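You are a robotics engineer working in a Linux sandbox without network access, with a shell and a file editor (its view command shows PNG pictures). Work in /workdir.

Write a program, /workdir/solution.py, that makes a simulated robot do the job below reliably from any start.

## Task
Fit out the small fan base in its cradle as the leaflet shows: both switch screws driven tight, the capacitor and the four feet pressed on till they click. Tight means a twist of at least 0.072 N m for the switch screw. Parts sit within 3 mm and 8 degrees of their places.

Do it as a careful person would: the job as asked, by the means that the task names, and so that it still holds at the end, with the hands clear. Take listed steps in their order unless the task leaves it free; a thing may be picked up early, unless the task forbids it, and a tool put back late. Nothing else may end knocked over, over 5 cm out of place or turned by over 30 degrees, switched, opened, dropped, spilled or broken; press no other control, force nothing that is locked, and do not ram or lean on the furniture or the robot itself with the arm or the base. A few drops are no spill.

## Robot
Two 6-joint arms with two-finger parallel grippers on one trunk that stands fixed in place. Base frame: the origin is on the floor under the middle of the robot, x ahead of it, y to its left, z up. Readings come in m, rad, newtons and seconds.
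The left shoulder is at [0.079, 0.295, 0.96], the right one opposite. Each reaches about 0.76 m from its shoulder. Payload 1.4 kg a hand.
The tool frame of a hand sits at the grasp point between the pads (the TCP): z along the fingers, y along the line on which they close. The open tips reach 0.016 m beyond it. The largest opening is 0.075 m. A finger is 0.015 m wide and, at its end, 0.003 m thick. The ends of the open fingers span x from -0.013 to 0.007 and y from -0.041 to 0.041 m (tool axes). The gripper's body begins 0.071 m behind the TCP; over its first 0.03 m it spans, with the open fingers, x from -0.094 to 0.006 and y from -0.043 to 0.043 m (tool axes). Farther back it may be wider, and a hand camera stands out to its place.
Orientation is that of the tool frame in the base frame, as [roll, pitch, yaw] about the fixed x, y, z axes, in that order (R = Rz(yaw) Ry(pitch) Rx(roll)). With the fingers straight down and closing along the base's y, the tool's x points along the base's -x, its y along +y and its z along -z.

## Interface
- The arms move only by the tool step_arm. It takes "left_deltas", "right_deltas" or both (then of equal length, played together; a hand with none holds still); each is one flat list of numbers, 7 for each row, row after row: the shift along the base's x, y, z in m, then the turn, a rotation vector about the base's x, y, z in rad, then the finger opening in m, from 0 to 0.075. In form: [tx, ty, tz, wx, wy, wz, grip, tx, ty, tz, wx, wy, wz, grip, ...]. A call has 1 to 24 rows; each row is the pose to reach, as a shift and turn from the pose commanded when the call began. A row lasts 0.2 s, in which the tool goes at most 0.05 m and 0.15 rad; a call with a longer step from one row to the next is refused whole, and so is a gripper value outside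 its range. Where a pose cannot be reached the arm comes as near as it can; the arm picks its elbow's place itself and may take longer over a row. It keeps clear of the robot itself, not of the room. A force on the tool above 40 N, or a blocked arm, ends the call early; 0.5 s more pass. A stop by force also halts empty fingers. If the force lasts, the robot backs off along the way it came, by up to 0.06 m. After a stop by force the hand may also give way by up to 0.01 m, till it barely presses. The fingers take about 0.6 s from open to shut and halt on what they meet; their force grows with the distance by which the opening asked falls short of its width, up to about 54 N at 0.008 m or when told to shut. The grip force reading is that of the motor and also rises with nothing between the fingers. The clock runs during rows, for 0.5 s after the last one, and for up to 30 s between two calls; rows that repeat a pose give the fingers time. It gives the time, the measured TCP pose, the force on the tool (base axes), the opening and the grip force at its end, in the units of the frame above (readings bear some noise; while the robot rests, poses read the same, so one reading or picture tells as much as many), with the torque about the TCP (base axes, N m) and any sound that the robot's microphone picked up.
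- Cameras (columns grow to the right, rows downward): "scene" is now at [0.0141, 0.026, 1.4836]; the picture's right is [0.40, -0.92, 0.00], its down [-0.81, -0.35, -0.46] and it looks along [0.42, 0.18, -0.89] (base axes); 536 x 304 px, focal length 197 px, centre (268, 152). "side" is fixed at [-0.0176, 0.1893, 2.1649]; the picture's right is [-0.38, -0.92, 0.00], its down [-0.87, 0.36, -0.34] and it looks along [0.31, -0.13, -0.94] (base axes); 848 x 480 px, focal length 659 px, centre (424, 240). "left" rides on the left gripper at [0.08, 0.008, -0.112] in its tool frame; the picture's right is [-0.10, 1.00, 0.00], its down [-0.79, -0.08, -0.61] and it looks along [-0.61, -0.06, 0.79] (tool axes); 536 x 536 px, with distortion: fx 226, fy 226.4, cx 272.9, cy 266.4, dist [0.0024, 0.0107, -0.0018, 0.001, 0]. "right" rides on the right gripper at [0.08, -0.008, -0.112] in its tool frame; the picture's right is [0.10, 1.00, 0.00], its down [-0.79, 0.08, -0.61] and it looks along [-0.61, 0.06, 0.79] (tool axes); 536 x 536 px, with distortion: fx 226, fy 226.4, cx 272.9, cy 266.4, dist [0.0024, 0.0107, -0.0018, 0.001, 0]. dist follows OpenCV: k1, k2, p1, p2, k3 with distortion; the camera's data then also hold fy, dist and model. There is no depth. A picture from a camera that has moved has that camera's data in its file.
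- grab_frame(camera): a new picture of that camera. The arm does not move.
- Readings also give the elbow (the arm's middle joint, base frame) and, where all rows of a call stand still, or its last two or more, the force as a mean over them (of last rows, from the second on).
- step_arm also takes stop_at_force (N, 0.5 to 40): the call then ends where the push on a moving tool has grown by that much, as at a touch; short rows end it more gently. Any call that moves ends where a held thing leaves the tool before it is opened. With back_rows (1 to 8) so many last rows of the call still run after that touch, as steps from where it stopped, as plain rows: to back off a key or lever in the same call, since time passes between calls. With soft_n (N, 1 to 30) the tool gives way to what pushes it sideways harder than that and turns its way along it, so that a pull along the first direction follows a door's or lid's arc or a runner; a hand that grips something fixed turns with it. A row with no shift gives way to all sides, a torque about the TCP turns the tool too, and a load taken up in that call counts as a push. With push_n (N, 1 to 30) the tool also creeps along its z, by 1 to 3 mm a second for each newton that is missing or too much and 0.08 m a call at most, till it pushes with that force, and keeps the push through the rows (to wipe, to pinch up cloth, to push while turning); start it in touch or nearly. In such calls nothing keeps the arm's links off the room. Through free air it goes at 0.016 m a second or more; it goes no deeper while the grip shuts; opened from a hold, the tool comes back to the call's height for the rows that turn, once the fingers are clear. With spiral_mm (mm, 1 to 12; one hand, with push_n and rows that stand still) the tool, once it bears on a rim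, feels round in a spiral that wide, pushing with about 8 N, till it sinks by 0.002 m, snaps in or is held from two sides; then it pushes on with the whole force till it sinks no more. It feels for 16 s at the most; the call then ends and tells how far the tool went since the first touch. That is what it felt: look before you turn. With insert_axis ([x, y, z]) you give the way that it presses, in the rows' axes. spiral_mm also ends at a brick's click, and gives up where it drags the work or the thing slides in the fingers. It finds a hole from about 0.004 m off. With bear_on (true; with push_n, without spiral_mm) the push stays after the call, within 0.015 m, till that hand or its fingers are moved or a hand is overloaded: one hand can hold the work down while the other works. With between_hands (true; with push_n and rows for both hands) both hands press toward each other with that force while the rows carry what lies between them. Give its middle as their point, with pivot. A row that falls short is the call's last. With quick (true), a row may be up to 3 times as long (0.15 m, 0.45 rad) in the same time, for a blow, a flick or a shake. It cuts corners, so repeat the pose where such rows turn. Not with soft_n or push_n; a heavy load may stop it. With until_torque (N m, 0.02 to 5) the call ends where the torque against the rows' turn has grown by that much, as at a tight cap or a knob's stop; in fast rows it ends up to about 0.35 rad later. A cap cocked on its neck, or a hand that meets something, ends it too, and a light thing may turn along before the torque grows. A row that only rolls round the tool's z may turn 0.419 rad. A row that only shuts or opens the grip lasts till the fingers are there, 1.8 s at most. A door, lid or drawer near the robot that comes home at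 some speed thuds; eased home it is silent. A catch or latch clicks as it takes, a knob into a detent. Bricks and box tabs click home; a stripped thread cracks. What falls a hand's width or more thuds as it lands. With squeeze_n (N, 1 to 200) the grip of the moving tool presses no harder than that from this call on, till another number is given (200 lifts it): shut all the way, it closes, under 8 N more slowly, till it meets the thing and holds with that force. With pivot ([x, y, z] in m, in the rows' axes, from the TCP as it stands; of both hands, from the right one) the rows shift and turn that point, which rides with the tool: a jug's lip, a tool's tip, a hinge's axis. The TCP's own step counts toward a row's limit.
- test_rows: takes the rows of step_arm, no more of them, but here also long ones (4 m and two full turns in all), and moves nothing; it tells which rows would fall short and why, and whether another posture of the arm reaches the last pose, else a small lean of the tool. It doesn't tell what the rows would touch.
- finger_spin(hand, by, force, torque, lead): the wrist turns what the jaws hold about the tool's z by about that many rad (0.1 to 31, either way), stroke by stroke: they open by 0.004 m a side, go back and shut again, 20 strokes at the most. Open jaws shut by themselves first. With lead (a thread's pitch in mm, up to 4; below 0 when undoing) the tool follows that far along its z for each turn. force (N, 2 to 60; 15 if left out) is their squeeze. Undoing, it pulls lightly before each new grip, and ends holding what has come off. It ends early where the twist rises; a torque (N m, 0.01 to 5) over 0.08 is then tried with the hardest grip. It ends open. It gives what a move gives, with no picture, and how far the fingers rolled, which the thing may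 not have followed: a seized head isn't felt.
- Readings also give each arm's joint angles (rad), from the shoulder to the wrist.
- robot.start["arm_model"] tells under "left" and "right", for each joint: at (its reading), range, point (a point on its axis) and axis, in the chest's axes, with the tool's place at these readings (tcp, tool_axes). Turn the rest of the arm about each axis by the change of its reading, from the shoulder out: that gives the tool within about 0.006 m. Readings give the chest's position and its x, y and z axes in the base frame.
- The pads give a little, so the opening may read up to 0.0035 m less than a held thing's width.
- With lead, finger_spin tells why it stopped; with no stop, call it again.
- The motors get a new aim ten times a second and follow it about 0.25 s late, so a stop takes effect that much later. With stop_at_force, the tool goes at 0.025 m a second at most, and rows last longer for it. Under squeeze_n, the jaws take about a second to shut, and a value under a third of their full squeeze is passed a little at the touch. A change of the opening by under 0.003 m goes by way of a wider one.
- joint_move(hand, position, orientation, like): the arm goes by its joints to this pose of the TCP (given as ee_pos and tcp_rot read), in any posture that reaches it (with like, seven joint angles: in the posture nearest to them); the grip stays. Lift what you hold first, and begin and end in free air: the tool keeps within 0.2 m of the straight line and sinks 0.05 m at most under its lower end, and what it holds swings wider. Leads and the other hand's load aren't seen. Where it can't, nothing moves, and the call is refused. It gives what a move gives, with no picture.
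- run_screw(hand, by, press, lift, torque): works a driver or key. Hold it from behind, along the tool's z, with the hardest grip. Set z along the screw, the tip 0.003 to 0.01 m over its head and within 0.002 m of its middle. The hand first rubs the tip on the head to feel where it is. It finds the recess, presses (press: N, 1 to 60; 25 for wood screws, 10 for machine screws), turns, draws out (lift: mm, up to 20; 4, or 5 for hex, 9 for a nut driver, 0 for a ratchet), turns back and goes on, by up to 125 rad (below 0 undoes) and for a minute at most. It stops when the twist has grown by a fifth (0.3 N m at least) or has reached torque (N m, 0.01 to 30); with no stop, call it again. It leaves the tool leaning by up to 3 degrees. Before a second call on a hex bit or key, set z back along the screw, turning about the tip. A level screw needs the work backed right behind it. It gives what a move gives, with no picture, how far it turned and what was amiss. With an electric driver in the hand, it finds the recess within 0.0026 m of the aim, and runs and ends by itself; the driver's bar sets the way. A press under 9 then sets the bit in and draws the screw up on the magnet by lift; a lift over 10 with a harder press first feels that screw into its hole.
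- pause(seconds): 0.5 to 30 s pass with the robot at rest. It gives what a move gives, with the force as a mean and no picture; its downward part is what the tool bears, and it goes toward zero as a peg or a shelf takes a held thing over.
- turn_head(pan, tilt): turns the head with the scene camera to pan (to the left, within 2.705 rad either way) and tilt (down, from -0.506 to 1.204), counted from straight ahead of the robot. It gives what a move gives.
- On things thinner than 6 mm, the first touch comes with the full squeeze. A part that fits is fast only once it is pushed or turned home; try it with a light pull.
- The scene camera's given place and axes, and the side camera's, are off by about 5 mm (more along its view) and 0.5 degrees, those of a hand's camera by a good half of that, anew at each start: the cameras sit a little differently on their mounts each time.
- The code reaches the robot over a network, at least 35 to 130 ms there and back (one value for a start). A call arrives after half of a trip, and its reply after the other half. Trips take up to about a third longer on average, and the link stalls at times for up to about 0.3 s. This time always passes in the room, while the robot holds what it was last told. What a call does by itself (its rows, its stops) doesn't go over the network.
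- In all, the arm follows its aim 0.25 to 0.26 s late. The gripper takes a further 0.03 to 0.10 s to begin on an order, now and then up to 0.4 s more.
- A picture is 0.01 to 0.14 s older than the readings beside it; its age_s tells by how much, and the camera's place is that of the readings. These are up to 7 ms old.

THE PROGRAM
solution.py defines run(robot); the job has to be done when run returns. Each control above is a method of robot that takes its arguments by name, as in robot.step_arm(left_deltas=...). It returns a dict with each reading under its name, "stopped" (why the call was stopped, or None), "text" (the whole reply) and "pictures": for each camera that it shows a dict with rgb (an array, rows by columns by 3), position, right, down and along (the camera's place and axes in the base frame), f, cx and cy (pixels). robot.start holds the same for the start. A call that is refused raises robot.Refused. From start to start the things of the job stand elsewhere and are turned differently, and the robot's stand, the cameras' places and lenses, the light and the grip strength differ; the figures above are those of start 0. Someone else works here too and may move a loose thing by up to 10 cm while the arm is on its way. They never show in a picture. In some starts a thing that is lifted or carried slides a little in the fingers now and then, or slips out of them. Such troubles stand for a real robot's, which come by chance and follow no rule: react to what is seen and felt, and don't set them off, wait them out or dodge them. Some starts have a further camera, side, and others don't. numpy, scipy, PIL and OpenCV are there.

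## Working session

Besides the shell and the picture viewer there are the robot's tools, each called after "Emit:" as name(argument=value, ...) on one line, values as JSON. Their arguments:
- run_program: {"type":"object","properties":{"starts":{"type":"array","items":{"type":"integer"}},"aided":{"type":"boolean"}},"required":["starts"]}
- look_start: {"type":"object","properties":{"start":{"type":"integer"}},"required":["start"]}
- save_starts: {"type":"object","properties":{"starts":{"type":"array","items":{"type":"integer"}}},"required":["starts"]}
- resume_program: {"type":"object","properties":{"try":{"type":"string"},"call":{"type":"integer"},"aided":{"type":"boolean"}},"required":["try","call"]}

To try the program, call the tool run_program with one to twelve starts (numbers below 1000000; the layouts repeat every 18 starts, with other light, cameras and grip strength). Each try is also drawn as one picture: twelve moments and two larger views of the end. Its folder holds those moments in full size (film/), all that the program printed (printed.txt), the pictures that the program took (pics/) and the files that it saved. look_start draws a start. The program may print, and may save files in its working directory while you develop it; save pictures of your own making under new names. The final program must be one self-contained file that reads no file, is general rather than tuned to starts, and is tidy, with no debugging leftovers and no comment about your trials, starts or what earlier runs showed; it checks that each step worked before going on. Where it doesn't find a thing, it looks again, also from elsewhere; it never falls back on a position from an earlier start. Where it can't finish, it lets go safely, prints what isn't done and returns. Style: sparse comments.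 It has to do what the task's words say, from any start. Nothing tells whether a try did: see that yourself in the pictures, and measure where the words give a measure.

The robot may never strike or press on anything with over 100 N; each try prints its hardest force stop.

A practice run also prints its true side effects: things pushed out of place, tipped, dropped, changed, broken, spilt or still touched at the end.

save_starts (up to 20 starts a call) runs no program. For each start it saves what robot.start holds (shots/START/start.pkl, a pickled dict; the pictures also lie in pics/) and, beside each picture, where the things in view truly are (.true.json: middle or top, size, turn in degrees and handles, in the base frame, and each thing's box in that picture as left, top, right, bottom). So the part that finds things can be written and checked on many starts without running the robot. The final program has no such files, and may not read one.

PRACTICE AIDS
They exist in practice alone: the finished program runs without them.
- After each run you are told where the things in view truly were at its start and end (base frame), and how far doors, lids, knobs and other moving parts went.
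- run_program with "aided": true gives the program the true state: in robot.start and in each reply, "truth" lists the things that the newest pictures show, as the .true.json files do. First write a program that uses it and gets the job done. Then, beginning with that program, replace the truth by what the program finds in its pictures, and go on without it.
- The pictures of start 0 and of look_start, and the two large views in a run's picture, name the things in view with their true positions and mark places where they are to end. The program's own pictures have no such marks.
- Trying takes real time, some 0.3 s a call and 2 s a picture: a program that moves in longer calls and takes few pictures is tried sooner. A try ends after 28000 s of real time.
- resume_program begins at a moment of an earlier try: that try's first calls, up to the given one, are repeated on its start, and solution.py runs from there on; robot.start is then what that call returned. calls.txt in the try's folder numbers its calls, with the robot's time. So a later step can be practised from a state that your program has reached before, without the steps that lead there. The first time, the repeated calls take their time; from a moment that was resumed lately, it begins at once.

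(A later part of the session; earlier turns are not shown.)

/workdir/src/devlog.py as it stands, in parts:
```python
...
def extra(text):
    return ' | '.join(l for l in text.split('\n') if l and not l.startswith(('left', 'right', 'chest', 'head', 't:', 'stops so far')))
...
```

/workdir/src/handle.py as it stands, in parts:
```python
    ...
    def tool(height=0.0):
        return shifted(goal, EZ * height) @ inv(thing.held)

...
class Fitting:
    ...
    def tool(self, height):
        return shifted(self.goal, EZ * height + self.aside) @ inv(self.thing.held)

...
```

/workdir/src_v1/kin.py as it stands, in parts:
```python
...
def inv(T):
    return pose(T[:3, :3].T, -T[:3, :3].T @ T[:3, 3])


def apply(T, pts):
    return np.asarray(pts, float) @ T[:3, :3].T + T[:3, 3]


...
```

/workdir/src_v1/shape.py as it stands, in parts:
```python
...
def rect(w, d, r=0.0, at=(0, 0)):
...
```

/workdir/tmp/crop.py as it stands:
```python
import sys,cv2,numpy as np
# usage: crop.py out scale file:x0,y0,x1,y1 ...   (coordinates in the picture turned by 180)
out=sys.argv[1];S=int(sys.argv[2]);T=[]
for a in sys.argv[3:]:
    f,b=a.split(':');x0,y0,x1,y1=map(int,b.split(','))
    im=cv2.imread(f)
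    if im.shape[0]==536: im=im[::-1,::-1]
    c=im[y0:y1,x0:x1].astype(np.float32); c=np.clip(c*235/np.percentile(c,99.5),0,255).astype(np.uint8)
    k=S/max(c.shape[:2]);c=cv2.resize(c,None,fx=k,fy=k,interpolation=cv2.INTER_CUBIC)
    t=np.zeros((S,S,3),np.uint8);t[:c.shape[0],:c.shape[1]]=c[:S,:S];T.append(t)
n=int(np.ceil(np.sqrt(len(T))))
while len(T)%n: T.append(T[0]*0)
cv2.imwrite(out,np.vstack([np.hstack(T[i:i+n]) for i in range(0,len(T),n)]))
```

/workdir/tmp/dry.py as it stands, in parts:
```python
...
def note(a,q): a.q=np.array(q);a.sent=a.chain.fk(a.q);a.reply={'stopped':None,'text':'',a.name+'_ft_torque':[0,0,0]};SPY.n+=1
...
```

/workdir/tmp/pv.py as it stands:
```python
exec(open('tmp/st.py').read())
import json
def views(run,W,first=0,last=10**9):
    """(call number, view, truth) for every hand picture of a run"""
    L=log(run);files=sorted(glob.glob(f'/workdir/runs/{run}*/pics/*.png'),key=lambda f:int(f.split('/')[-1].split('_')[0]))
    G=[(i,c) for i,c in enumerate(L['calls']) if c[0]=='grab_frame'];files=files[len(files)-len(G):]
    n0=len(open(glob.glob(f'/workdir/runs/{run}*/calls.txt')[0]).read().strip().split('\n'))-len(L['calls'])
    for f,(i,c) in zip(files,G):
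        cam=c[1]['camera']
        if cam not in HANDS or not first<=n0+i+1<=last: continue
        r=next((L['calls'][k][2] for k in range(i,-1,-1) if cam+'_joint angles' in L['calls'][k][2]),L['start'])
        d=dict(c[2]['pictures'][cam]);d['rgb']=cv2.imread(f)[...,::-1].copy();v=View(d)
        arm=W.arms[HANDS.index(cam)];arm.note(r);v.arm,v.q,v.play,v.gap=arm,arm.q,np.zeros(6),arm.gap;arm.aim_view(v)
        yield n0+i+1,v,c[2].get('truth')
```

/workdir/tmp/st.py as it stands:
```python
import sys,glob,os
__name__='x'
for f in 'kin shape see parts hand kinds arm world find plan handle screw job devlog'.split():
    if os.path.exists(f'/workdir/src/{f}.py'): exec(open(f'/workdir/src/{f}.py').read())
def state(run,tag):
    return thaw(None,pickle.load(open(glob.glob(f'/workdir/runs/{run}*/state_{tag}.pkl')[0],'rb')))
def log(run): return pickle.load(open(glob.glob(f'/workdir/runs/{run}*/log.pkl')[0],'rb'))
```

```bash
cd /workdir; grep -H "EXC\|STEP\|IN \|PATCH\|DROP\|!!" runs/027_start*/log.txt | sed 's/runs.027_start//; s/.log.txt//' | cut -c1-150 | awk -F: '{if($1!=p){printf "\n[%s] ",$1;p=$1}; $1=""; printf "%s;",$0}' | sed 's/ real / /g; s/  */ /g' | fold -w 4000; echo; grep -h -A12 "EXC" runs/027_start{9,27,10}/log.txt | cut -c1-200 | head -40
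```

```text
 61 118s PATCH plate [ 7. 282. 18.] -69.0 6 had []; 172 247s STEP R 181 s; 201 277s IN grommet attempt 0; 205 282s STEP 10 45 s; 234 310s !! step_arm heard snap; 235 310s IN capacitor attempt 0; 239 315s STEP 7 48 s;
[10] 78 165s PATCH plate [ 41. 273. 18.] -76.0 0 had []; 78 165s PATCH foot [ -61. -130. 12.] 137.0 180 had [(array([-127.1, -271.1, 12.3]), 0), (array([-196.4, -177.9, 12.2]), 0), (array([ -43.3, -; 78 165s PATCH tool block [ 100. -300. 23.] -103.0 0 had [(array([ 99.5, -299.2, 21.1]), 0)]; 78 165s EXC no grip for the red key; 78 165s STEP 0 3 s; 111 231s EXC the white key is not to be found; 111 231s STEP 1 65 s; 146 271s IN yellow key attempt 0; 150 275s STEP 2 63 s; 150 275s EXC no grip for the blue key; 150 275s STEP 3 2 s;
[14] 65 138s EXC Traceback (most recent call last) ;
[17] 72 148s PATCH plate [ 37. 237. 18.] 66.0 0 had []; 108 186s !! step_arm heard snap; 108 186s IN capacitor attempt 0; 112 190s STEP 7 71 s; 146 221s IN terminal attempt 0; 150 226s STEP 8 59 s; 208 294s IN weight attempt 0; 212 298s STEP 9 107 s; 250 336s IN grommet attempt 0; 254 341s STEP 10 67 s; 254 341s EXC no grip for the plate; 254 341s STEP 11 0 s;
[2] 59 110s PATCH plate [ 12. 286.4 17. ] 67.0 6 had []; 356 404s IN red key attempt 0; 360 409s STEP 0 581 s; 383 438s IN white key attempt 0; 387 443s STEP 1 52 s; 421 476s IN yellow key attempt 0; 425 480s STEP 2 60 s; 747 726s EXC the blue key does not go in; 747 726s STEP 3 453 s; 772 750s IN switch attempt 0; 776 755s STEP 4 38 s;
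[20] 64 135s PATCH white key [-137.9 292. 13. ] -44.0 0 had [(array([ 171.6, -493.5, 12.4]), 0)]; 64 135s PATCH plate [ 12. 286.4 17. ] 67.0 6 had []; 64 135s PATCH foot [122.3 -7.8 12. ] -157.0 0 had [(array([-200.6, -264.7, 11.8]), 0), (array([ 82.1, -219.1, 11.8]), 0), (array([ 208.8, -5; 64 135s PATCH foot [126.6 71.4 12. ] -120.0 0 had [(array([-200.6, -264.7, 11.8]), 0), (array([ 82.1, -219.1, 11.8]), 0), (array([ 208.8, -5; 84 166s !! step_arm heard snap; 85 166s IN capacitor attempt 0; 89 171s STEP 7 49 s; 162 256s IN terminal attempt 0; 166 260s STEP 8 120 s; 166 260s EXC no grip for the weight; 166 260s STEP 9 1 s; 166 260s EXC no grip for the grommet; 166 260s STEP 10 1 s;
[24] 68 129s PATCH plate [ 39. 306. 15.] 95.0 5 had []; 68 129s EXC no grip for the plate; 68 129s STEP 11 1 s; 90 161s !! step_arm heard snap; 91 161s IN foot attempt 0; 95 166s STEP 12 61 s; 140 214s !! step_arm heard snap; 140 214s IN foot attempt 0; 144 218s STEP 13 80 s; 624 661s !! step_arm heard snap; 624 661s IN foot attempt 10; 628 665s STEP 14 871 s; 1007 1016s !! step_arm heard snap; 1007 1016s IN foot attempt 3; 1011 1020s STEP 15 537 s;
[27] 61 112s PATCH plate [ 24. 302.6 16. ] 16.0 5 had []; 92 145s IN switch attempt 0; 96 149s STEP 4 61 s; 141 196s IN screw attempt 0; 145 200s STEP 5 83 s; 155 211s EXC no free way for the left arm; 155 211s EXC no free way for the left arm;
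[32] 61 124s PATCH foot [103. 62. 12.] -160.0 0 had [(array([ 72. , -225.9, 12.2]), 0), (array([-214.2, 24. , 12.1]), 0), (array([ -54.3, -136.; 95 164s IN switch attempt 0; 99 169s STEP 4 73 s; 171 246s IN screw attempt 2; 175 251s STEP 5 189 s; 405 479s IN screw attempt 10; 409 484s STEP 6 603 s; 593 663s STEP D 289 s;
[5] 66 121s PATCH plate [ 16. 284. 17.] -104.0 6 had []; 66 121s PATCH tool block [ 115. -313. 23.] -116.0 0 had [(array([ 115.3, -317.2, 22.6]), 0)]; 309 353s EXC the driver does not go into its stand; 311 359s !! step_arm heard thud, thud; 311 359s STEP R 370 s; 311 359s EXC no grip for the plate; 311 359s STEP 11 0 s; 868 869s EXC the foot does not go in; 868 869s STEP 12 835 s;
[6] 65 128s PATCH plate [ 39. 306. 15.] 95.0 5 had []; 92 166s IN switch attempt 0; 96 171s STEP 4 64 s; 210 281s IN screw attempt 6; 214 286s STEP 5 263 s; 774 806s EXC the screw does not go in; 774 806s STEP 6 995 s; 1009 1085s STEP D 372 s;
[9] 48 100s EXC the left arm does not get where it is sent;
48 100s EXC the left arm does not get where it is sent
--
155 211s EXC no free way for the left arm
155 211s EXC no free way for the left arm
--
78 165s EXC no grip for the red key
78 165s STEP 0 real 3 s
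78 165s CHECKPOINT 0
78 165s move white key left cost 5.0 tilt [0.32 0.  ] 0 0.0
81 178s confirm white key share 0.94 presence 0.00 base 0.85 [-0.8 -1.3  0.3]
81 178s search [] missing ['white key']
83 181s search [] missing ['white key']
85 183s search [] missing ['white key']
87 186s search [] missing ['white key']
89 187s search [] missing ['white key']
91 190s search [] missing ['white key']
93 193s search [] missing ['white key']
97 203s search [] missing ['white key']
--
111 231s EXC the white key is not to be found
111 231s STEP 1 real 65 s
111 231s CHECKPOINT 1
111 231s move yellow key right cost 5.7 tilt [47.9 48. ] None 0.004
114 242s confirm yellow key share 0.83 presence 0.95 base 0.00 [1.6 1.6 0.6]
122 248s take yellow key right q2 2.35 slack 24 room 12 off 0.5 n 2 [-0.   0.7  0.   4.9 -1.2 -3.5] gap 10.9 of 11.7 share 0.74 base 0.00
124 250s gauge share 0.74 was 0.74 n 117 moved 0.7 base 0.00 [ 0.3  0.1 -0.4 -5.8 -5.9  6.2]
126 254s gauge share 1.00 was 1.00 n 12 moved 0.3 base 0.54 [  0.1  -0.   -0.   -0.4 -12.2   0.7]
142 267s  aim 0.8 n 7 q2 0.61 [ 0.1  0.6 15.9] aside [0. 0.]
144 268s  dip [-2.9  6.7  0.1] xyz [-1.5  1.4 12.4] base 0.52 TRUE [-14, 10, 12] tilt 2
146 271s  shaken [-0.8 -0.6  1.1] xyz [0.1 0.8 6.1] base 0.67 TRUE [-13, 9, 5] tilt 1
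146 271s IN yellow key attempt 0
150 275s check yellow key share 0.75 n 8 base 0.69 [ 0.1  0.  10.4  3.1  3.  -0.7] TRUE [-12, 10, 0] tilt 0
--
150 275s EXC no grip for the blue key
150 275s STEP 3 real 2 s
150 275s CHECKPOINT 3
```

```bash
cd /workdir; sed -n '/CHECKPOINT survey/,$p' runs/027_start2/log.txt | cut -c1-165 | head -42; echo; sed -n '/CHECKPOINT survey/,$p' runs/027_start2/log.txt | grep -n "move\|take\|set down\|held" | cut -c1-150 | head -30; tail -12 runs/027_start14/log.txt | cut -c1-200
```

```text
59 110s CHECKPOINT survey
59 110s move red key left cost 0.3 tilt [12.1 12. ] None 0.0
61 117s confirm red key share 0.69 presence 0.99 base 1.00 [-0.1 -1.3  0.3]
67 122s take red key left q2 1.82 slack 24 room 12 off 0.7 n 1 [ 0.1 -0.4 -0.9  5.  -9.3 -5.8] gap 12.9 of 13.7 share 0.71 base 0.00
69 124s gauge share 0.83 was 0.84 n 77 moved 0.3 base 1.00 [ 0.1  0.1 -0.2 -3.8 -1.2  2.5]
71 128s gauge share 0.60 was 0.58 n 84 moved 6.5 base 0.99 [   4.     0.1    3.7    0.  -155.7   -9.3]
84 138s gauge share 0.59 was 0.33 n 63 moved 4.1 base 0.96 [  0.2   0.   -0.6  -1.4 -79.9   0.8]
98 148s  aim 1.2 n 8 q2 1.45 [ 3.2  0.5 17.4] aside [0. 0.]
100 150s  dip [-4.1  5.  -2.4] xyz [-1.3 -0.3  8. ] base 0.99 TRUE [-7, 2, 12] tilt 13
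102 152s  shaken [-3.5  3.  -2.5] xyz [-0.8  0.1  7.7] base 0.98 TRUE [-6, 2, 12] tilt 13
104 155s  shaken [-0.8  4.3 -3.4] xyz [-0.4  0.1  6.2] base 0.97 TRUE [-6, 2, 11] tilt 13
106 158s  shaken [-0.1  5.7 -4.6] xyz [-0.3 -0.   6.2] base 0.97 TRUE [-6, 2, 11] tilt 13
107 158s  stuck [-0.   5.2 -4.7] xyz [-0.3 -0.   6.1] base 0.97 TRUE [-6, 2, 11] tilt 13
109 160s  aim 1.0 n 0 q2 1.42 [ 2.1  0.3 17.4] aside [0. 0.]
111 161s  dip [ 8.6 16.8 -5. ] xyz [-1.6 -0.4  8.2] base 0.98 TRUE [-7, 1, 13] tilt 14
113 164s  shaken [ 5.9  8.9 -6.3] xyz [-0.9  0.2  7.6] base 0.98 TRUE [-7, 2, 12] tilt 14
115 166s  shaken [ 1.9  2.7 -6.5] xyz [-0.5  0.2  6.2] base 0.98 TRUE [-6, 2, 11] tilt 14
117 169s  shaken [ 4.2  2.9 -6.6] xyz [-0.4  0.1  6.1] base 0.97 TRUE [-6, 2, 10] tilt 14
118 169s  stuck [ 4.5  3.  -6.6] xyz [-0.4  0.1  6.1] base 0.97 TRUE [-6, 2, 10] tilt 14
122 172s  aim 0.6 n 1 q2 1.43 [ 2.4  0.1 16.2] aside [-0.  0.]
124 174s  dip [11.1 11.2 -7. ] xyz [-1.4 -0.3  8.2] base 0.98 TRUE [-7, 1, 13] tilt 14
126 177s  shaken [ 6.3  5.6 -9.3] xyz [-1.   0.   7.8] base 0.99 TRUE [-7, 2, 12] tilt 14
128 179s  shaken [ 6.6  7.1 -8.7] xyz [-0.6  0.3  6.2] base 0.98 TRUE [-6, 2, 11] tilt 14
130 182s  shaken [ 4.5  5.8 -8.4] xyz [-0.5  0.2  6.2] base 0.98 TRUE [-6, 2, 11] tilt 14
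131 182s  stuck [ 4.6  5.4 -8.4] xyz [-0.5  0.2  6.2] base 0.98 TRUE [-6, 2, 11] tilt 14
149 196s  aim 1.1 n 8 q2 1.42 [ 2.9 -0.  15.8] aside [ 0.35 -0.35]
151 197s  dip [12.8  7.7  3.8] xyz [-1.3 -0.1  7.9] base 0.98 TRUE [-7, 2, 12] tilt 14
153 200s  shaken [-2.1  3.6 -2.2] xyz [ 0.9 -0.9  5.9] base 0.94 TRUE [-5, 1, 10] tilt 13
155 203s  shaken [-3.7  2.  -2. ] xyz [ 0.9 -1.   5.8] base 0.94 TRUE [-5, 1, 10] tilt 13
157 205s  shaken [-5.1  2.6 -5.3] xyz [ 0.9 -1.2  5.8] base 0.96 TRUE [-5, 1, 10] tilt 13
158 205s  stuck [-5.   2.1 -5.5] xyz [ 0.9 -1.2  5.8] base 0.96 TRUE [-5, 1, 10] tilt 13
164 210s  aim 0.5 n 2 q2 1.43 [ 2.   0.9 16.6] aside [-0.27  0.65]
166 212s  dip [15.2  0.8  2.5] xyz [-1.1  0.1  7.9] base 0.98 TRUE [-7, 2, 12] tilt 14
168 214s  shaken [ 4.2  1.3 -8.1] xyz [-0.2 -0.1  6. ] base 0.97 TRUE [-6, 2, 10] tilt 14
170 217s  shaken [ 1.1 -0.4 -8.6] xyz [-0.2 -0.2  6.1] base 0.98 TRUE [-6, 2, 10] tilt 14
172 220s  shaken [ 1.9  1.4 -8.5] xyz [-0.1 -0.2  6.1] base 0.98 TRUE [-6, 1, 10] tilt 14
173 220s  stuck [ 2.   1.2 -8.5] xyz [-0.1 -0.2  6.1] base 0.98 TRUE [-6, 1, 10] tilt 14
177 223s  aim 0.6 n 1 q2 1.44 [ 2.2 -0.6 15.9] aside [-0.   -0.87]
179 224s  dip [ 5.1  9.  -2.6] xyz [-2.  -0.9  8.5] base 0.98 TRUE [-8, 1, 13] tilt 14
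181 227s  shaken [ 7.9 13.5 -4.9] xyz [-2.1 -1.   8.5] base 0.98 TRUE [-8, 1, 13] tilt 14
183 230s  shaken [ 5.8 11.7 -5.7] xyz [-2.1 -1.   8.4] base 0.99 TRUE [-8, 1, 13] tilt 14
185 233s  shaken [ 6.5 12.8 -7. ] xyz [-2.2 -1.1  8.4] base 0.98 TRUE [-8, 1, 13] tilt 14

2:59 110s move red key left cost 0.3 tilt [12.1 12. ] None 0.0
4:67 122s take red key left q2 1.82 slack 24 room 12 off 0.7 n 1 [ 0.1 -0.4 -0.9  5.  -9.3 -5.8] gap 12.9 of 13.7 share 0.71 base 0.00
5:69 124s gauge share 0.83 was 0.84 n 77 moved 0.3 base 1.00 [ 0.1  0.1 -0.2 -3.8 -1.2  2.5]
6:71 128s gauge share 0.60 was 0.58 n 84 moved 6.5 base 0.99 [   4.     0.1    3.7    0.  -155.7   -9.3]
7:84 138s gauge share 0.59 was 0.33 n 63 moved 4.1 base 0.96 [  0.2   0.   -0.6  -1.4 -79.9   0.8]
92:325 366s gauge share 0.71 was 0.24 n 75 moved 2.5 base 0.00 [-0.4 -0.1 -2.9  0.9 36.9  3.6]
93:332 375s set down [0.3 1.5 0.9] [0.4  0.18 0.75] [([0.396, 0.189, 0.753], 90.0, 0)]
94:332 375s move red key left cost 0.3 tilt [12. 12.] None 0.0
96:340 382s take red key left q2 1.71 slack 24 room 12 off 0.8 n 1 [ 0.7  0.5  0.9  4.9 10.6 -3.3] gap 12.9 of 13.7 share 0.89 base 0.00
97:342 384s gauge share 0.74 was 0.75 n 68 moved 0.7 base 0.00 [-0.8  0.1  0.8 -7.1 11.  -0.3]
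98:345 394s gauge share 0.76 was 0.76 n 68 moved 0.3 base 0.98 [ 0.   0.   0.3  0.4 -2.9  0.6]
106:360 409s move white key left cost 0.3 tilt [11.9 12. ] None 0.0
108:366 417s take white key left q2 2.21 slack 24 room 12 off 0.9 n 0 [ -0.2  -0.1  -1.2   3.7   1.9 -14.1] gap 12.9 of 13.7 share 0.85 base 0.00
109:368 418s gauge share 0.83 was 0.62 n 76 moved 0.9 base 0.00 [-0.35  0.04 -0.48 -0.5  -0.46 -0.31]
110:371 426s gauge share 0.71 was 0.64 n 76 moved 0.7 base 0.98 [ 0.8  0.2 -2.  -3.3 19.2 -0.6]
119:387 443s move yellow key left cost 0.4 tilt [18.1 18. ] None 0.0
121:395 452s take yellow key left q2 2.35 slack 24 room 12 off 0.3 n 1 [-0.1 -0.1 -0.3  1.2 -7.3 -4.8] gap 12.9 of 13.7 share 0.62 base 0.00
122:397 454s gauge share 0.76 was 0.72 n 80 moved 0.8 base 0.00 [  1.2   0.2  -1.2 -10.5 -12.8   7. ]
123:399 458s gauge share 0.67 was 0.62 n 78 moved 0.5 base 0.99 [ 0.4  0.1 -1.2 -3.  15.9 -0.3]
124:407 464s gauge share 0.79 was 0.55 n 78 moved 2.4 base 0.94 [-0.5  0.   0.1 -4.3 69.8 -0.2]
126:419 473s gauge share 0.92 was 0.44 n 61 moved 1.6 base 0.92 [  0.9  -0.1  -0.4  -1.4 -93.2   6.1]
133:425 480s move blue key left cost 0.3 tilt [12. 12.] None 0.0
135:450 501s take blue key left q2 1.95 slack 24 room 7 off 14.6 n 10 [  5.7   0.2 -19.7 -14.7  62.3  -7.1] gap 37.7 of 13.7 share 0.67 base 0.90
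136:452 504s move blue key left cost 0.3 tilt [12. 12.] None 0.0
138:477 523s take blue key left q2 1.96 slack 24 room 7 off 14.3 n 10 [  6.8  -0.4 -18.8 -18.8  61.    0.6] gap 37.7 of 13.7 share 0.70 base 0.93
139:479 525s move blue key left cost 0.3 tilt [11.8 12. ] None 0.0
141:504 544s take blue key left q2 1.96 slack 24 room 7 off 14.9 n 10 [  7.4  -2.1 -19.4   0.8  69.2  -0.6] gap 37.7 of 13.7 share 0.70 base 0.92
142:506 546s move blue key left cost 0.3 tilt [11.5 12. ] None 0.0
144:531 564s take blue key left q2 1.95 slack 24 room 7 off 15.3 n 10 [  6.7  -1.4 -20.3   0.9  75.    4.5] gap 37.7 of 13.7 share 0.75 base 0.91
145:533 567s move blue key left cost 0.3 tilt [11.4 12. ] None 0.0
61 132s search [('tool block', 0, 8.2), ('driver', 0, 7.8), ('screw', 0, 6.6)] missing ['foot']
63 135s search [('tool block', 0, 8.2), ('driver', 0, 7.8), ('screw', 0, 6.6)] missing ['foot']
65 138s search [('tool block', 0, 8.2), ('driver', 0, 7.8), ('screw', 0, 6.6), ('foot', 2, 0.0)] missing []
65 138s EXC Traceback (most recent call last):
  File "solution.py", line 2400, in run
    W=Bench(robot);survey(W);patch(W);checkpoint(W,'survey')
                             ~~~~~^^^
  File "solution.py", line 2364, in patch
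    b=[t for t in seen if t['name']=='small fan base'][0];M=W.base@inv(flat(b['centre'][0],b['centre'][1],TABLE,yaw_of(W.base)+wrap(math.radians(b['yaw']+90)-yaw_of(W.base),math.pi)))
      ~~~~~~~~~~~~~~~~~~~~~~~~~~~~~~~~~~~~~~~~~~~~~~~~^^^
IndexError: list index out of range
```

```bash
cd /workdir; cat tmp/sheet.py; python - <<'EOF'
exec(open('/workdir/tmp/st.py').read())
np.set_printoptions(precision=3)
L=log('027_start2/');W=state('027_start2/','2');a=W.arms[0]
for i in list(range(424,432))+[448]:
    c=L['calls'][i]
    if c[0]=='step_arm':
        a.note(c[2]);T=inv(W.base)@a.tool();print(i+1,T[:3,3]*1e3,T[:3,0],c[2]['left_joint angles'],c[2]['left_wrist_force'],extra(c[2]['text']))
print([(t.name,np.round(apply(inv(W.base),t.at)*1e3)) for t in W.things if np.linalg.norm(t.at-a.tool()[:3,3])<0.13])
EOF
ls runs/027_start2/pics | sed -n '400,404p'
```

```text
import sys,glob,cv2,numpy as np
def sheet(files,out,cols=6,size=None):
    ims=[cv2.imread(f) for f in files]
    if size: ims=[cv2.resize(i,(size,size*i.shape[0]//i.shape[1]),interpolation=cv2.INTER_AREA) for i in ims]
    while len(ims)%cols: ims.append(ims[0]*0)
    cv2.imwrite(out,np.vstack([np.hstack(ims[i:i+cols]) for i in range(0,len(ims),cols)]))
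if __name__=='__main__':
    run,a,b=sys.argv[1],int(sys.argv[2]),int(sys.argv[3])
    F=[f for f in sorted(glob.glob('runs/%s/dbg_*.jpg'%run)) if a<=int(f.split('dbg_')[1][:4])<=b]
    sheet(F,'tmp/sheet.png',int(sys.argv[4]) if len(sys.argv)>4 else 4)
450_left.png
452_left.json
452_left.png
454_left.json
454_left.pngTraceback (most recent call last):
  File "<stdin>", line 3, in <module>
  File "<string>", line 7, in log
IndexError: list index out of range
```

```bash
cd /workdir; sed -i "s#runs/{run}\*/#runs/{run}/#g" tmp/st.py tmp/pv.py; python - <<'EOF'
exec(open('/workdir/tmp/st.py').read())
np.set_printoptions(precision=3)
L=log('027_start2');W=state('027_start2','2');a=W.arms[0]
for i in list(range(424,432))+[448]:
    c=L['calls'][i]
    if c[0]=='step_arm':
        a.note(c[2]);T=inv(W.base)@a.tool();print(i+1,T[:3,3]*1e3,T[:3,0],c[2]['left_joint angles'],c[2]['left_wrist_force'],extra(c[2]['text']))
print([(t.name,np.round(apply(inv(W.base),t.at)*1e3)) for t in W.things if np.linalg.norm(t.at-a.tool()[:3,3])<0.13])
EOF
python tmp/crop.py tmp/c.png 500 runs/027_start2/pics/450_left.png:0,0,536,536 runs/027_start2/pics/430_left.png:0,0,536,536 2>&1 | tail -1; ls runs/027_start2/pics | grep "^4[23]" | grep png | tr '\n' ' '
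```

```text
426 [-151.026   44.812   62.452] [-0.621  0.752  0.22 ] [-0.133, 0.522, 0.0, 1.988, 0.871, 1.618, -0.258] [0.9, -0.4, 2.0] 
428 [-152.014   44.45    50.51 ] [-0.622  0.753  0.214] [-0.133, 0.546, 0.0, 2.007, 0.824, 1.614, -0.258] [-0.1, 0.2, 7.7] 
429 [-151.561   43.838   49.306] [-0.626  0.751  0.211] [-0.131, 0.548, 0.0, 2.009, 0.815, 1.618, -0.251] [0.3, -0.6, 14.0] 
431 [-152.087   44.038   50.373] [-0.627  0.749  0.214] [-0.129, 0.546, 0.0, 2.007, 0.82, 1.621, -0.246] [-3.2, -1.5, 7.5] 
449 [-152.492   44.962   54.142] [-0.63   0.728  0.271] [-0.12, 0.585, 0.0, 1.951, 0.895, 1.642, -0.22] [0.7, -1.6, 5.5] 
[('red key', array([-34.,  33.,  40.])), ('white key', array([-34.,  11.,  40.])), ('blue key', array([-153.,   44.,   12.]))]
AttributeError: 'NoneType' object has no attribute 'shape'
420_left.png 423_left.png 427_left.png 429_left.png 432_left.png 434_left.png 437_left.png 439_left.png 
```

```bash
cd /workdir; python - <<'EOF'
exec(open('/workdir/tmp/st.py').read())
np.set_printoptions(precision=1)
def probe(run,tag,call):
    L=log(run);W=state(run,tag);a=W.arms[0];a.note(L['calls'][call-1][2]);T=inv(W.base)@a.tool()
    pts=np.vstack([np.c_[rect(150,200,24.6)[:],np.full(20,80)],[(x,y,80) for x in(-75,75) for y in range(-70,71,10)]])*1e-3
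    P=apply(inv(T),pts)*1e3;ok=(P[:,0]>-125)&(P[:,0]<30)&(abs(P[:,1])<70)
    print(run,'gap',a.gap*1e3,'rim points in tool frame',P[ok].round().astype(int).tolist())
probe('027_start2','2',429);probe('027_start2','2',449)
W=state('017_start50','11');L=log('017_start50');a=W.arms[0];a.fix=np.eye(4);a.note(L['calls'][77][2]);T=inv(W.base)@a.tool();print(T[:3]*1e3)
EOF
python tmp/crop.py tmp/c.png 536 runs/027_start2/pics/439_left.png:0,0,536,536; ls runs/027_start2/film; grep -A3 "take\b.*off [0-9.]* n 10" runs/027_start*/log.txt | grep "take" | awk '{print $1,$2,$4,$5,$13,$14,$15}' | cut -c1-100 | sort | uniq | awk '!s[$1 $3]++'
```

```text
027_start2 gap 37.699999999999996 rim points in tool frame [[-119, -8, -57], [-112, -1, -56], [-104, 5, -54], [-97, 12, -52], [-89, 18, -51], [-82, 24, -49], [-74, 31, -47], [-67, 37, -46], [-59, 44, -44], [-52, 50, -42], [-44, 56, -41], [-37, 63, -39], [-29, 69, -38]]
027_start2 gap 37.699999999999996 rim points in tool frame [[-118, -9, -60], [-111, -2, -58], [-104, 4, -56], [-96, 11, -54], [-89, 17, -52], [-82, 24, -49], [-75, 30, -47], [-67, 37, -45], [-60, 43, -43], [-53, 50, -41], [-45, 56, -38], [-38, 63, -36], [-31, 69, -34]]
[[-985.9   19.7  166.3   87.6]
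 [  21.8  999.7   10.4   60.4]
 [-166.    13.8 -986.    66.4]]
00_0s.png
01_36s.png
02_62s.png
03_107s.png
04_138s.png
05_193s.png
06_243s.png
07_334s.png
08_416s.png
09_570s.png
10_666s.png
11_759s.png
runs/027_start2/log.txt-625 635s blue key off 15.8 n
runs/027_start2/log.txt:450 501s blue key off 14.6 n
runs/027_start2/log.txt:477 523s blue key off 14.3 n
runs/027_start2/log.txt:504 544s blue key off 14.9 n
runs/027_start2/log.txt:531 564s blue key off 15.3 n
runs/027_start2/log.txt:558 585s blue key off 13.7 n
runs/027_start2/log.txt:585 606s blue key off 12.0 n
runs/027_start20/log.txt:150 244s terminal left 1.0 n 10
runs/027_start32/log.txt-213 296s screw left 0.9 n 1
runs/027_start32/log.txt:201 281s screw left 81.6 n 10
runs/027_start5/log.txt-838 845s foot left 6.9 n 11
runs/027_start5/log.txt:808 823s foot left 8.4 n 10
runs/027_start5/log.txt:866 866s foot left 6.7 n 10
```

View /workdir/tmp/c.png

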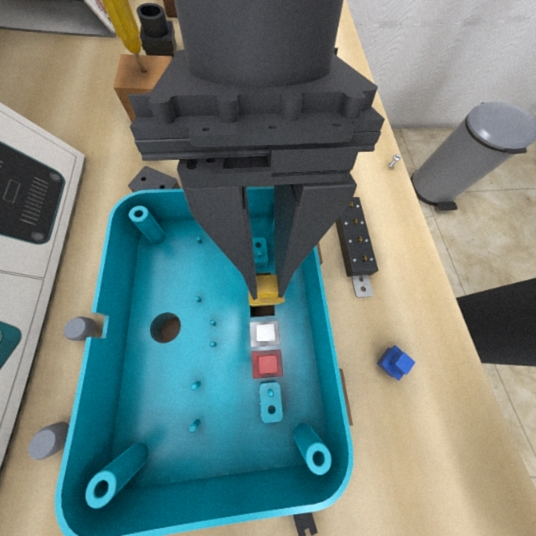

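```bash
cd /workdir && wc -l src/*.py && cat src/hand.py src/kinds.py
```

```text
   259 src/arm.py
    31 src/devarm.py
   118 src/devlog.py
   298 src/find.py
    54 src/hand.py
   376 src/handle.py
   138 src/kin.py
    84 src/kinds.py
   115 src/parts.py
   123 src/plan.py
   349 src/screw.py
   160 src/see.py
   107 src/shape.py
   214 src/world.py
  2426 total


# ---------------------------------------------------------------- the hand

DOWN = np.diag([-1.0, 1, -1])
# height along the tool, front and back edge of the pad, thickness
FINGER = np.array([[-60, 10, -58, 23], [-36, 7.7, -41.9, 15.9], [-6, 4.8, -22.5, 7], [11, 6.3, -10.2, 3.4], [16, 5.75, -4.3, 2.5]])

CAMERA = Shape().prism(rect(36, 36), -28, 10, edges='').prism(rect(20, 90, 0, (0, 45)), -20, 45, edges='').done()
FOREARM = Shape().prism(disc(100, n=8), -50, 350, edges='').done()


def finger_cut(level, y):
    _, front, back, thick = level
    cut = np.array([[front, 0], [front, thick], [back, min(thick, 4)], [back, 0]])
    return (cut + (0, abs(y)))[::1 if y > 0 else -1] * (1, 1 if y > 0 else -1)


def finger_outline(gap):
    s = Shape(1.5, -np.ones(3))
    for y in (-gap / 2 - 0.3, gap / 2 + 0.3):
        for a, b in zip(FINGER[1:], FINGER[2:]):
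            s.prism(finger_cut(a, y), a[0], b[0], finger_cut(b, y), edges='ST' if b[0] == 16 else 'S')
    return s.done()


@functools.lru_cache(None)
def hand_shape(gap):
    s = Shape(1.5).prism(rect(104, 100, 0, (-43, 0)), -210, -68, edges='')
    for y in (-gap / 2 - 1e-3, gap / 2 + 1e-3):
        s.prism(rect(104, 26, 0, (-43, y + math.copysign(12, y))), -72, -58, edges='')
        for a, b in zip(FINGER, FINGER[1:]):
            s.prism(finger_cut(a, y), a[0], b[0], finger_cut(b, y), edges='')
    return s.done()


@functools.lru_cache(None)
def hand_balls(gap, side):
    """The hand as balls (x, y, z, radius) in the tool frame."""
    out = []
    for i, z in enumerate(np.r_[16:-14:-3, -14:-61:-4.6]):
        front, back, thick = (np.interp(z, FINGER[:, 0], FINGER[:, k]) for k in (1, 2, 3))
        cut = [(front, 0), (front, thick), (back, min(thick, 4))] + [(back, 0), ((front + back) / 2, thick / 2 + 1.2)] * (i % 3 == 0)
        out += [(x, k * (gap / 2 + y), z, 0) for x, y in cut for k in (-1, 1)]
    out += [(x, y, -80, 10) for x in (-84, -58, -30, -2) for y in np.linspace(-1, 1, 5) * max(33, gap / 2 + 15)]
    out += [(-44, 0, -120, 36), (-44, 0, -160, 42), (-44, 0, -200, 45), (86, 8 * side, -120, 18)]
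    out += [(x, x / 10 * side, -103 - x / 5, 8) for x in (15, 30, 45, 60)]
    return np.array(out, float) * MM


def pad_overlap(xz):
    """How far the points lie inside the pad's outline."""
    x, z = xz.T
    return np.min([16 - z, np.interp(z, FINGER[:, 0], FINGER[:, 1]) - x, (x - np.interp(z, FINGER[:, 0], FINGER[:, 2])) * 0.8, z + 14], 0)


# ---------------------------------------------------------------- how the parts look, lie and can be held

BENCH, MAT, GREY, RED, YELLOW, BLUE, GREEN, WOOD, TEAL = range(9)
# log(red / green) and log(blue / green) of each colour, less those of the bench top
HUES = np.array([[0, 0], [-0.3, 0.09], [-0.085, 0.17], [0.6, 0.2], [0.08, -0.6], [-0.4, 0.65], [-0.45, -0.22], [0.18, -0.1], [-0.8, 0.32]])


class Kind:
    """holds: (middle, closing axis, width, half the size of the faces held, cost). turns: how many turns about z leave it the same."""

    def __init__(self, shape, colour, shade, turns, holds=(), depths=(), tips=()):
        self.shape, self.colour, self.shade, self.holds, self.depths = shape, colour, shade, holds, depths
        self.turns = np.array([flat(0, 0, 0, 2 * math.pi * k / turns) for k in range(turns)])
        self.round, self.mass, self.ease = turns > 4, 0.0, 1.4
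        self.middle = (shape.hull.max(0) + shape.hull.min(0)) / 2
        self.rests = [self.resting(rot(np.radians(tip))) for tip in ((0, 0, 0), *tips)]
        self.blob, self.give = shape.hull[ConvexHull(shape.hull).vertices], np.array([1.0, 0.015])

    def off_shade(self, shade):
        return max(0, abs(shade - self.shade) - 0.22) if self.colour == GREY else 0

    def resting(self, R):
        at = R @ self.middle
        return pose(R, (-at[0], -at[1], -(self.shape.hull @ R[2]).min()))

    def grips(self):
        """The tool's poses in the part's frame, with the width held and a cost."""
        found, grid = [], np.array([(u, v) for u in np.linspace(-1, 1, 9) for v in np.linspace(-1, 1, 9)])
        for point, axis, width, size, cost in self.holds:
            balls, hand = hand_balls(round(width + 2), 0), hand_shape(round(width + 2))
            up = EZ if axis[2] == 0 else EY
            along = np.cross(axis, up)
            face = grid * size @ np.array([along, up])
            for angle in np.radians(np.arange(0, 360, 6)):
                z = rot(axis * angle) @ -up
                R = np.c_[np.cross(axis, z), axis, z]
                for aside, depth in ((a, d) for a in (-3, 0.7, 4) for d in self.depths):
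                    at = np.array([aside - max(depth, 0) / 3, 0, 16 - depth])
                    inside = pad_overlap((face @ R + at)[:, ::2])
                    G = pose(R, (np.array(point) - R @ at) * MM)
                    if inside.max() > 1.9 and (self.shape.depth(apply(G, balls[:, :3])) - balls[:, 3]).min() > 0.0005 \
                            and hand.depth(apply(inv(G), self.shape.skin)).min() > 0:
                        offset = np.average(face @ along, weights=inside.clip(0))
                        found.append((G, width * MM, cost + 2.5 * max(0, 1 - inside.max() / 5.5) ** 2 + (offset / 6) ** 2))
        return [np.array(column) for column in zip(*found)]


def flat_holds(point, width, size):
    return [(point, EZ * k, width, size, 1) for k in (-1, 1)]


SIDES = [(90, 0, 0), (0, 90, 0), (180, 0, 0)]
KEY = key_shape()
KEY_HOLDS = [((0, 0, 20.2), EY, 11.7, (6.8, 5.7), 0), ((0, 0, 20.2), EX, 13.7, (5.8, 5.7), 0),
             ((0, 0, 7), EY, 16.2, (10, 5.5), 1), ((0, 0, 7), EX, 20.2, (8, 5.5), 1)]
KEY_TIPS = [(83, 0, 0), (105, 0, 0), (0, 83, 0), (0, 109, 0), (180, 0, 0)]
KINDS = {name + ' key': Kind(KEY, colour, 0, 2, KEY_HOLDS, (-3, -1, 1, 3), KEY_TIPS)
         for name, colour in (('red', RED), ('white', GREY), ('yellow', YELLOW), ('blue', BLUE))}
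KINDS.update({
    'switch': Kind(switch_shape(), GREY, -0.7, 2, [((0, y, 8), EX, 27.3, (9, 7.6), abs(y) / 40) for y in (0, -18, 18, -35, 35)]
                   + flat_holds((8, 0, 7.8), 15.6, (5, 15)), (-2, 1, 4), [(0, 90, 0), (0, 155, 0)]),
    'screw': Kind(SCREW, GREY, -0.15, 24, [((0, 0, 13.2), EY, 9, (0, 1.1), 0)], (1, 2, 3.5, 5), [(0, 80, 0), (0, 180, 0)]),
    'capacitor': Kind(capacitor_shape(), GREY, 0.1, 2, [((0, 0, 14.5), EX, 24, (15, 0), 0), ((0, 0, 16), EY, 42, (7, 8), 0)],
                      (-2, 1, 4, 6), [(0, 102, 0)]),
    'terminal': Kind(terminal_shape(), GREEN, 0, 2, [((0, 0, 7), EY, 32, (5.7, 6.8), 0), ((0, 0, 7), EX, 15.9, (13.8, 6.8), 0)]
                     + flat_holds((0, 0, 7.4), 14.8, (5, 13)), (-3, 0, 3), SIDES),
    'weight': Kind(weight_shape(), GREY, -0.6, 2, [((0, 0, 9), EY, 44, (12.8, 9), 0), ((0, 0, 9), EX, 34, (17.8, 9), 0)]
                   + flat_holds((0, 0, 9), 18, (17, 22)), (-5, -2, 2), SIDES[:2]),
    'grommet': Kind(grommet_shape(), GREY, -1.1, 2, [((0, 0, 7.3), EX, 13.3, (11, 7.3), 0), ((0, 0, 7.3), EY, 22, (6.6, 7.3), 0)]
                    + flat_holds((0, 0, 7.3), 14.6, (6.6, 11)), (-4, -2, 0, 3), SIDES),
    'plate': Kind(plate_shape(), GREY, -0.7, 2, [((0, 0, 7.8), EX, 12, (20, 4.6), 0), ((0, 0, 7.8), EY, 40, (6, 4.6), 0.3)], (-2, -0.5, 1, 2.5)),
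    'foot': Kind(FOOT, GREY, -0.2, 24, [((0, 0, 16.2), EY, 20, (0, 4.7), 0)], (-2, -0.5, 1, 2.5, 6), [(0, 58.7, 0), (0, 90, 0), (0, 180, 0)]),
    'driver': Kind(DRIVER, YELLOW, 0, 24, [((0, 0, z), EY, 23, (0, 12), 0) for z in (115, 95)], (12,), [(0, 96, 0)]),
    'parts block': Kind(PARTS_BLOCK, WOOD, 0, 2),
    'tool block': Kind(TOOL_BLOCK, WOOD, 0, 4),
})
KINDS['driver'].blob, KINDS['driver'].give = DRIVER.hull[DRIVER.hull[:, 2] > 0.059], np.array([1.0, 0.04])
KINDS['driver'].rests[0][2, 3] = 0.006
KINDS['plate'].rests[0][2, 3], KINDS['plate'].give = 0.010, np.array([4.0, 0.08])
NUMBER = {'screw': 2, 'foot': 4}
KINDS['screw'].ease, KINDS['foot'].ease, KINDS['plate'].ease = 0.9, 1.1, 1.1
```

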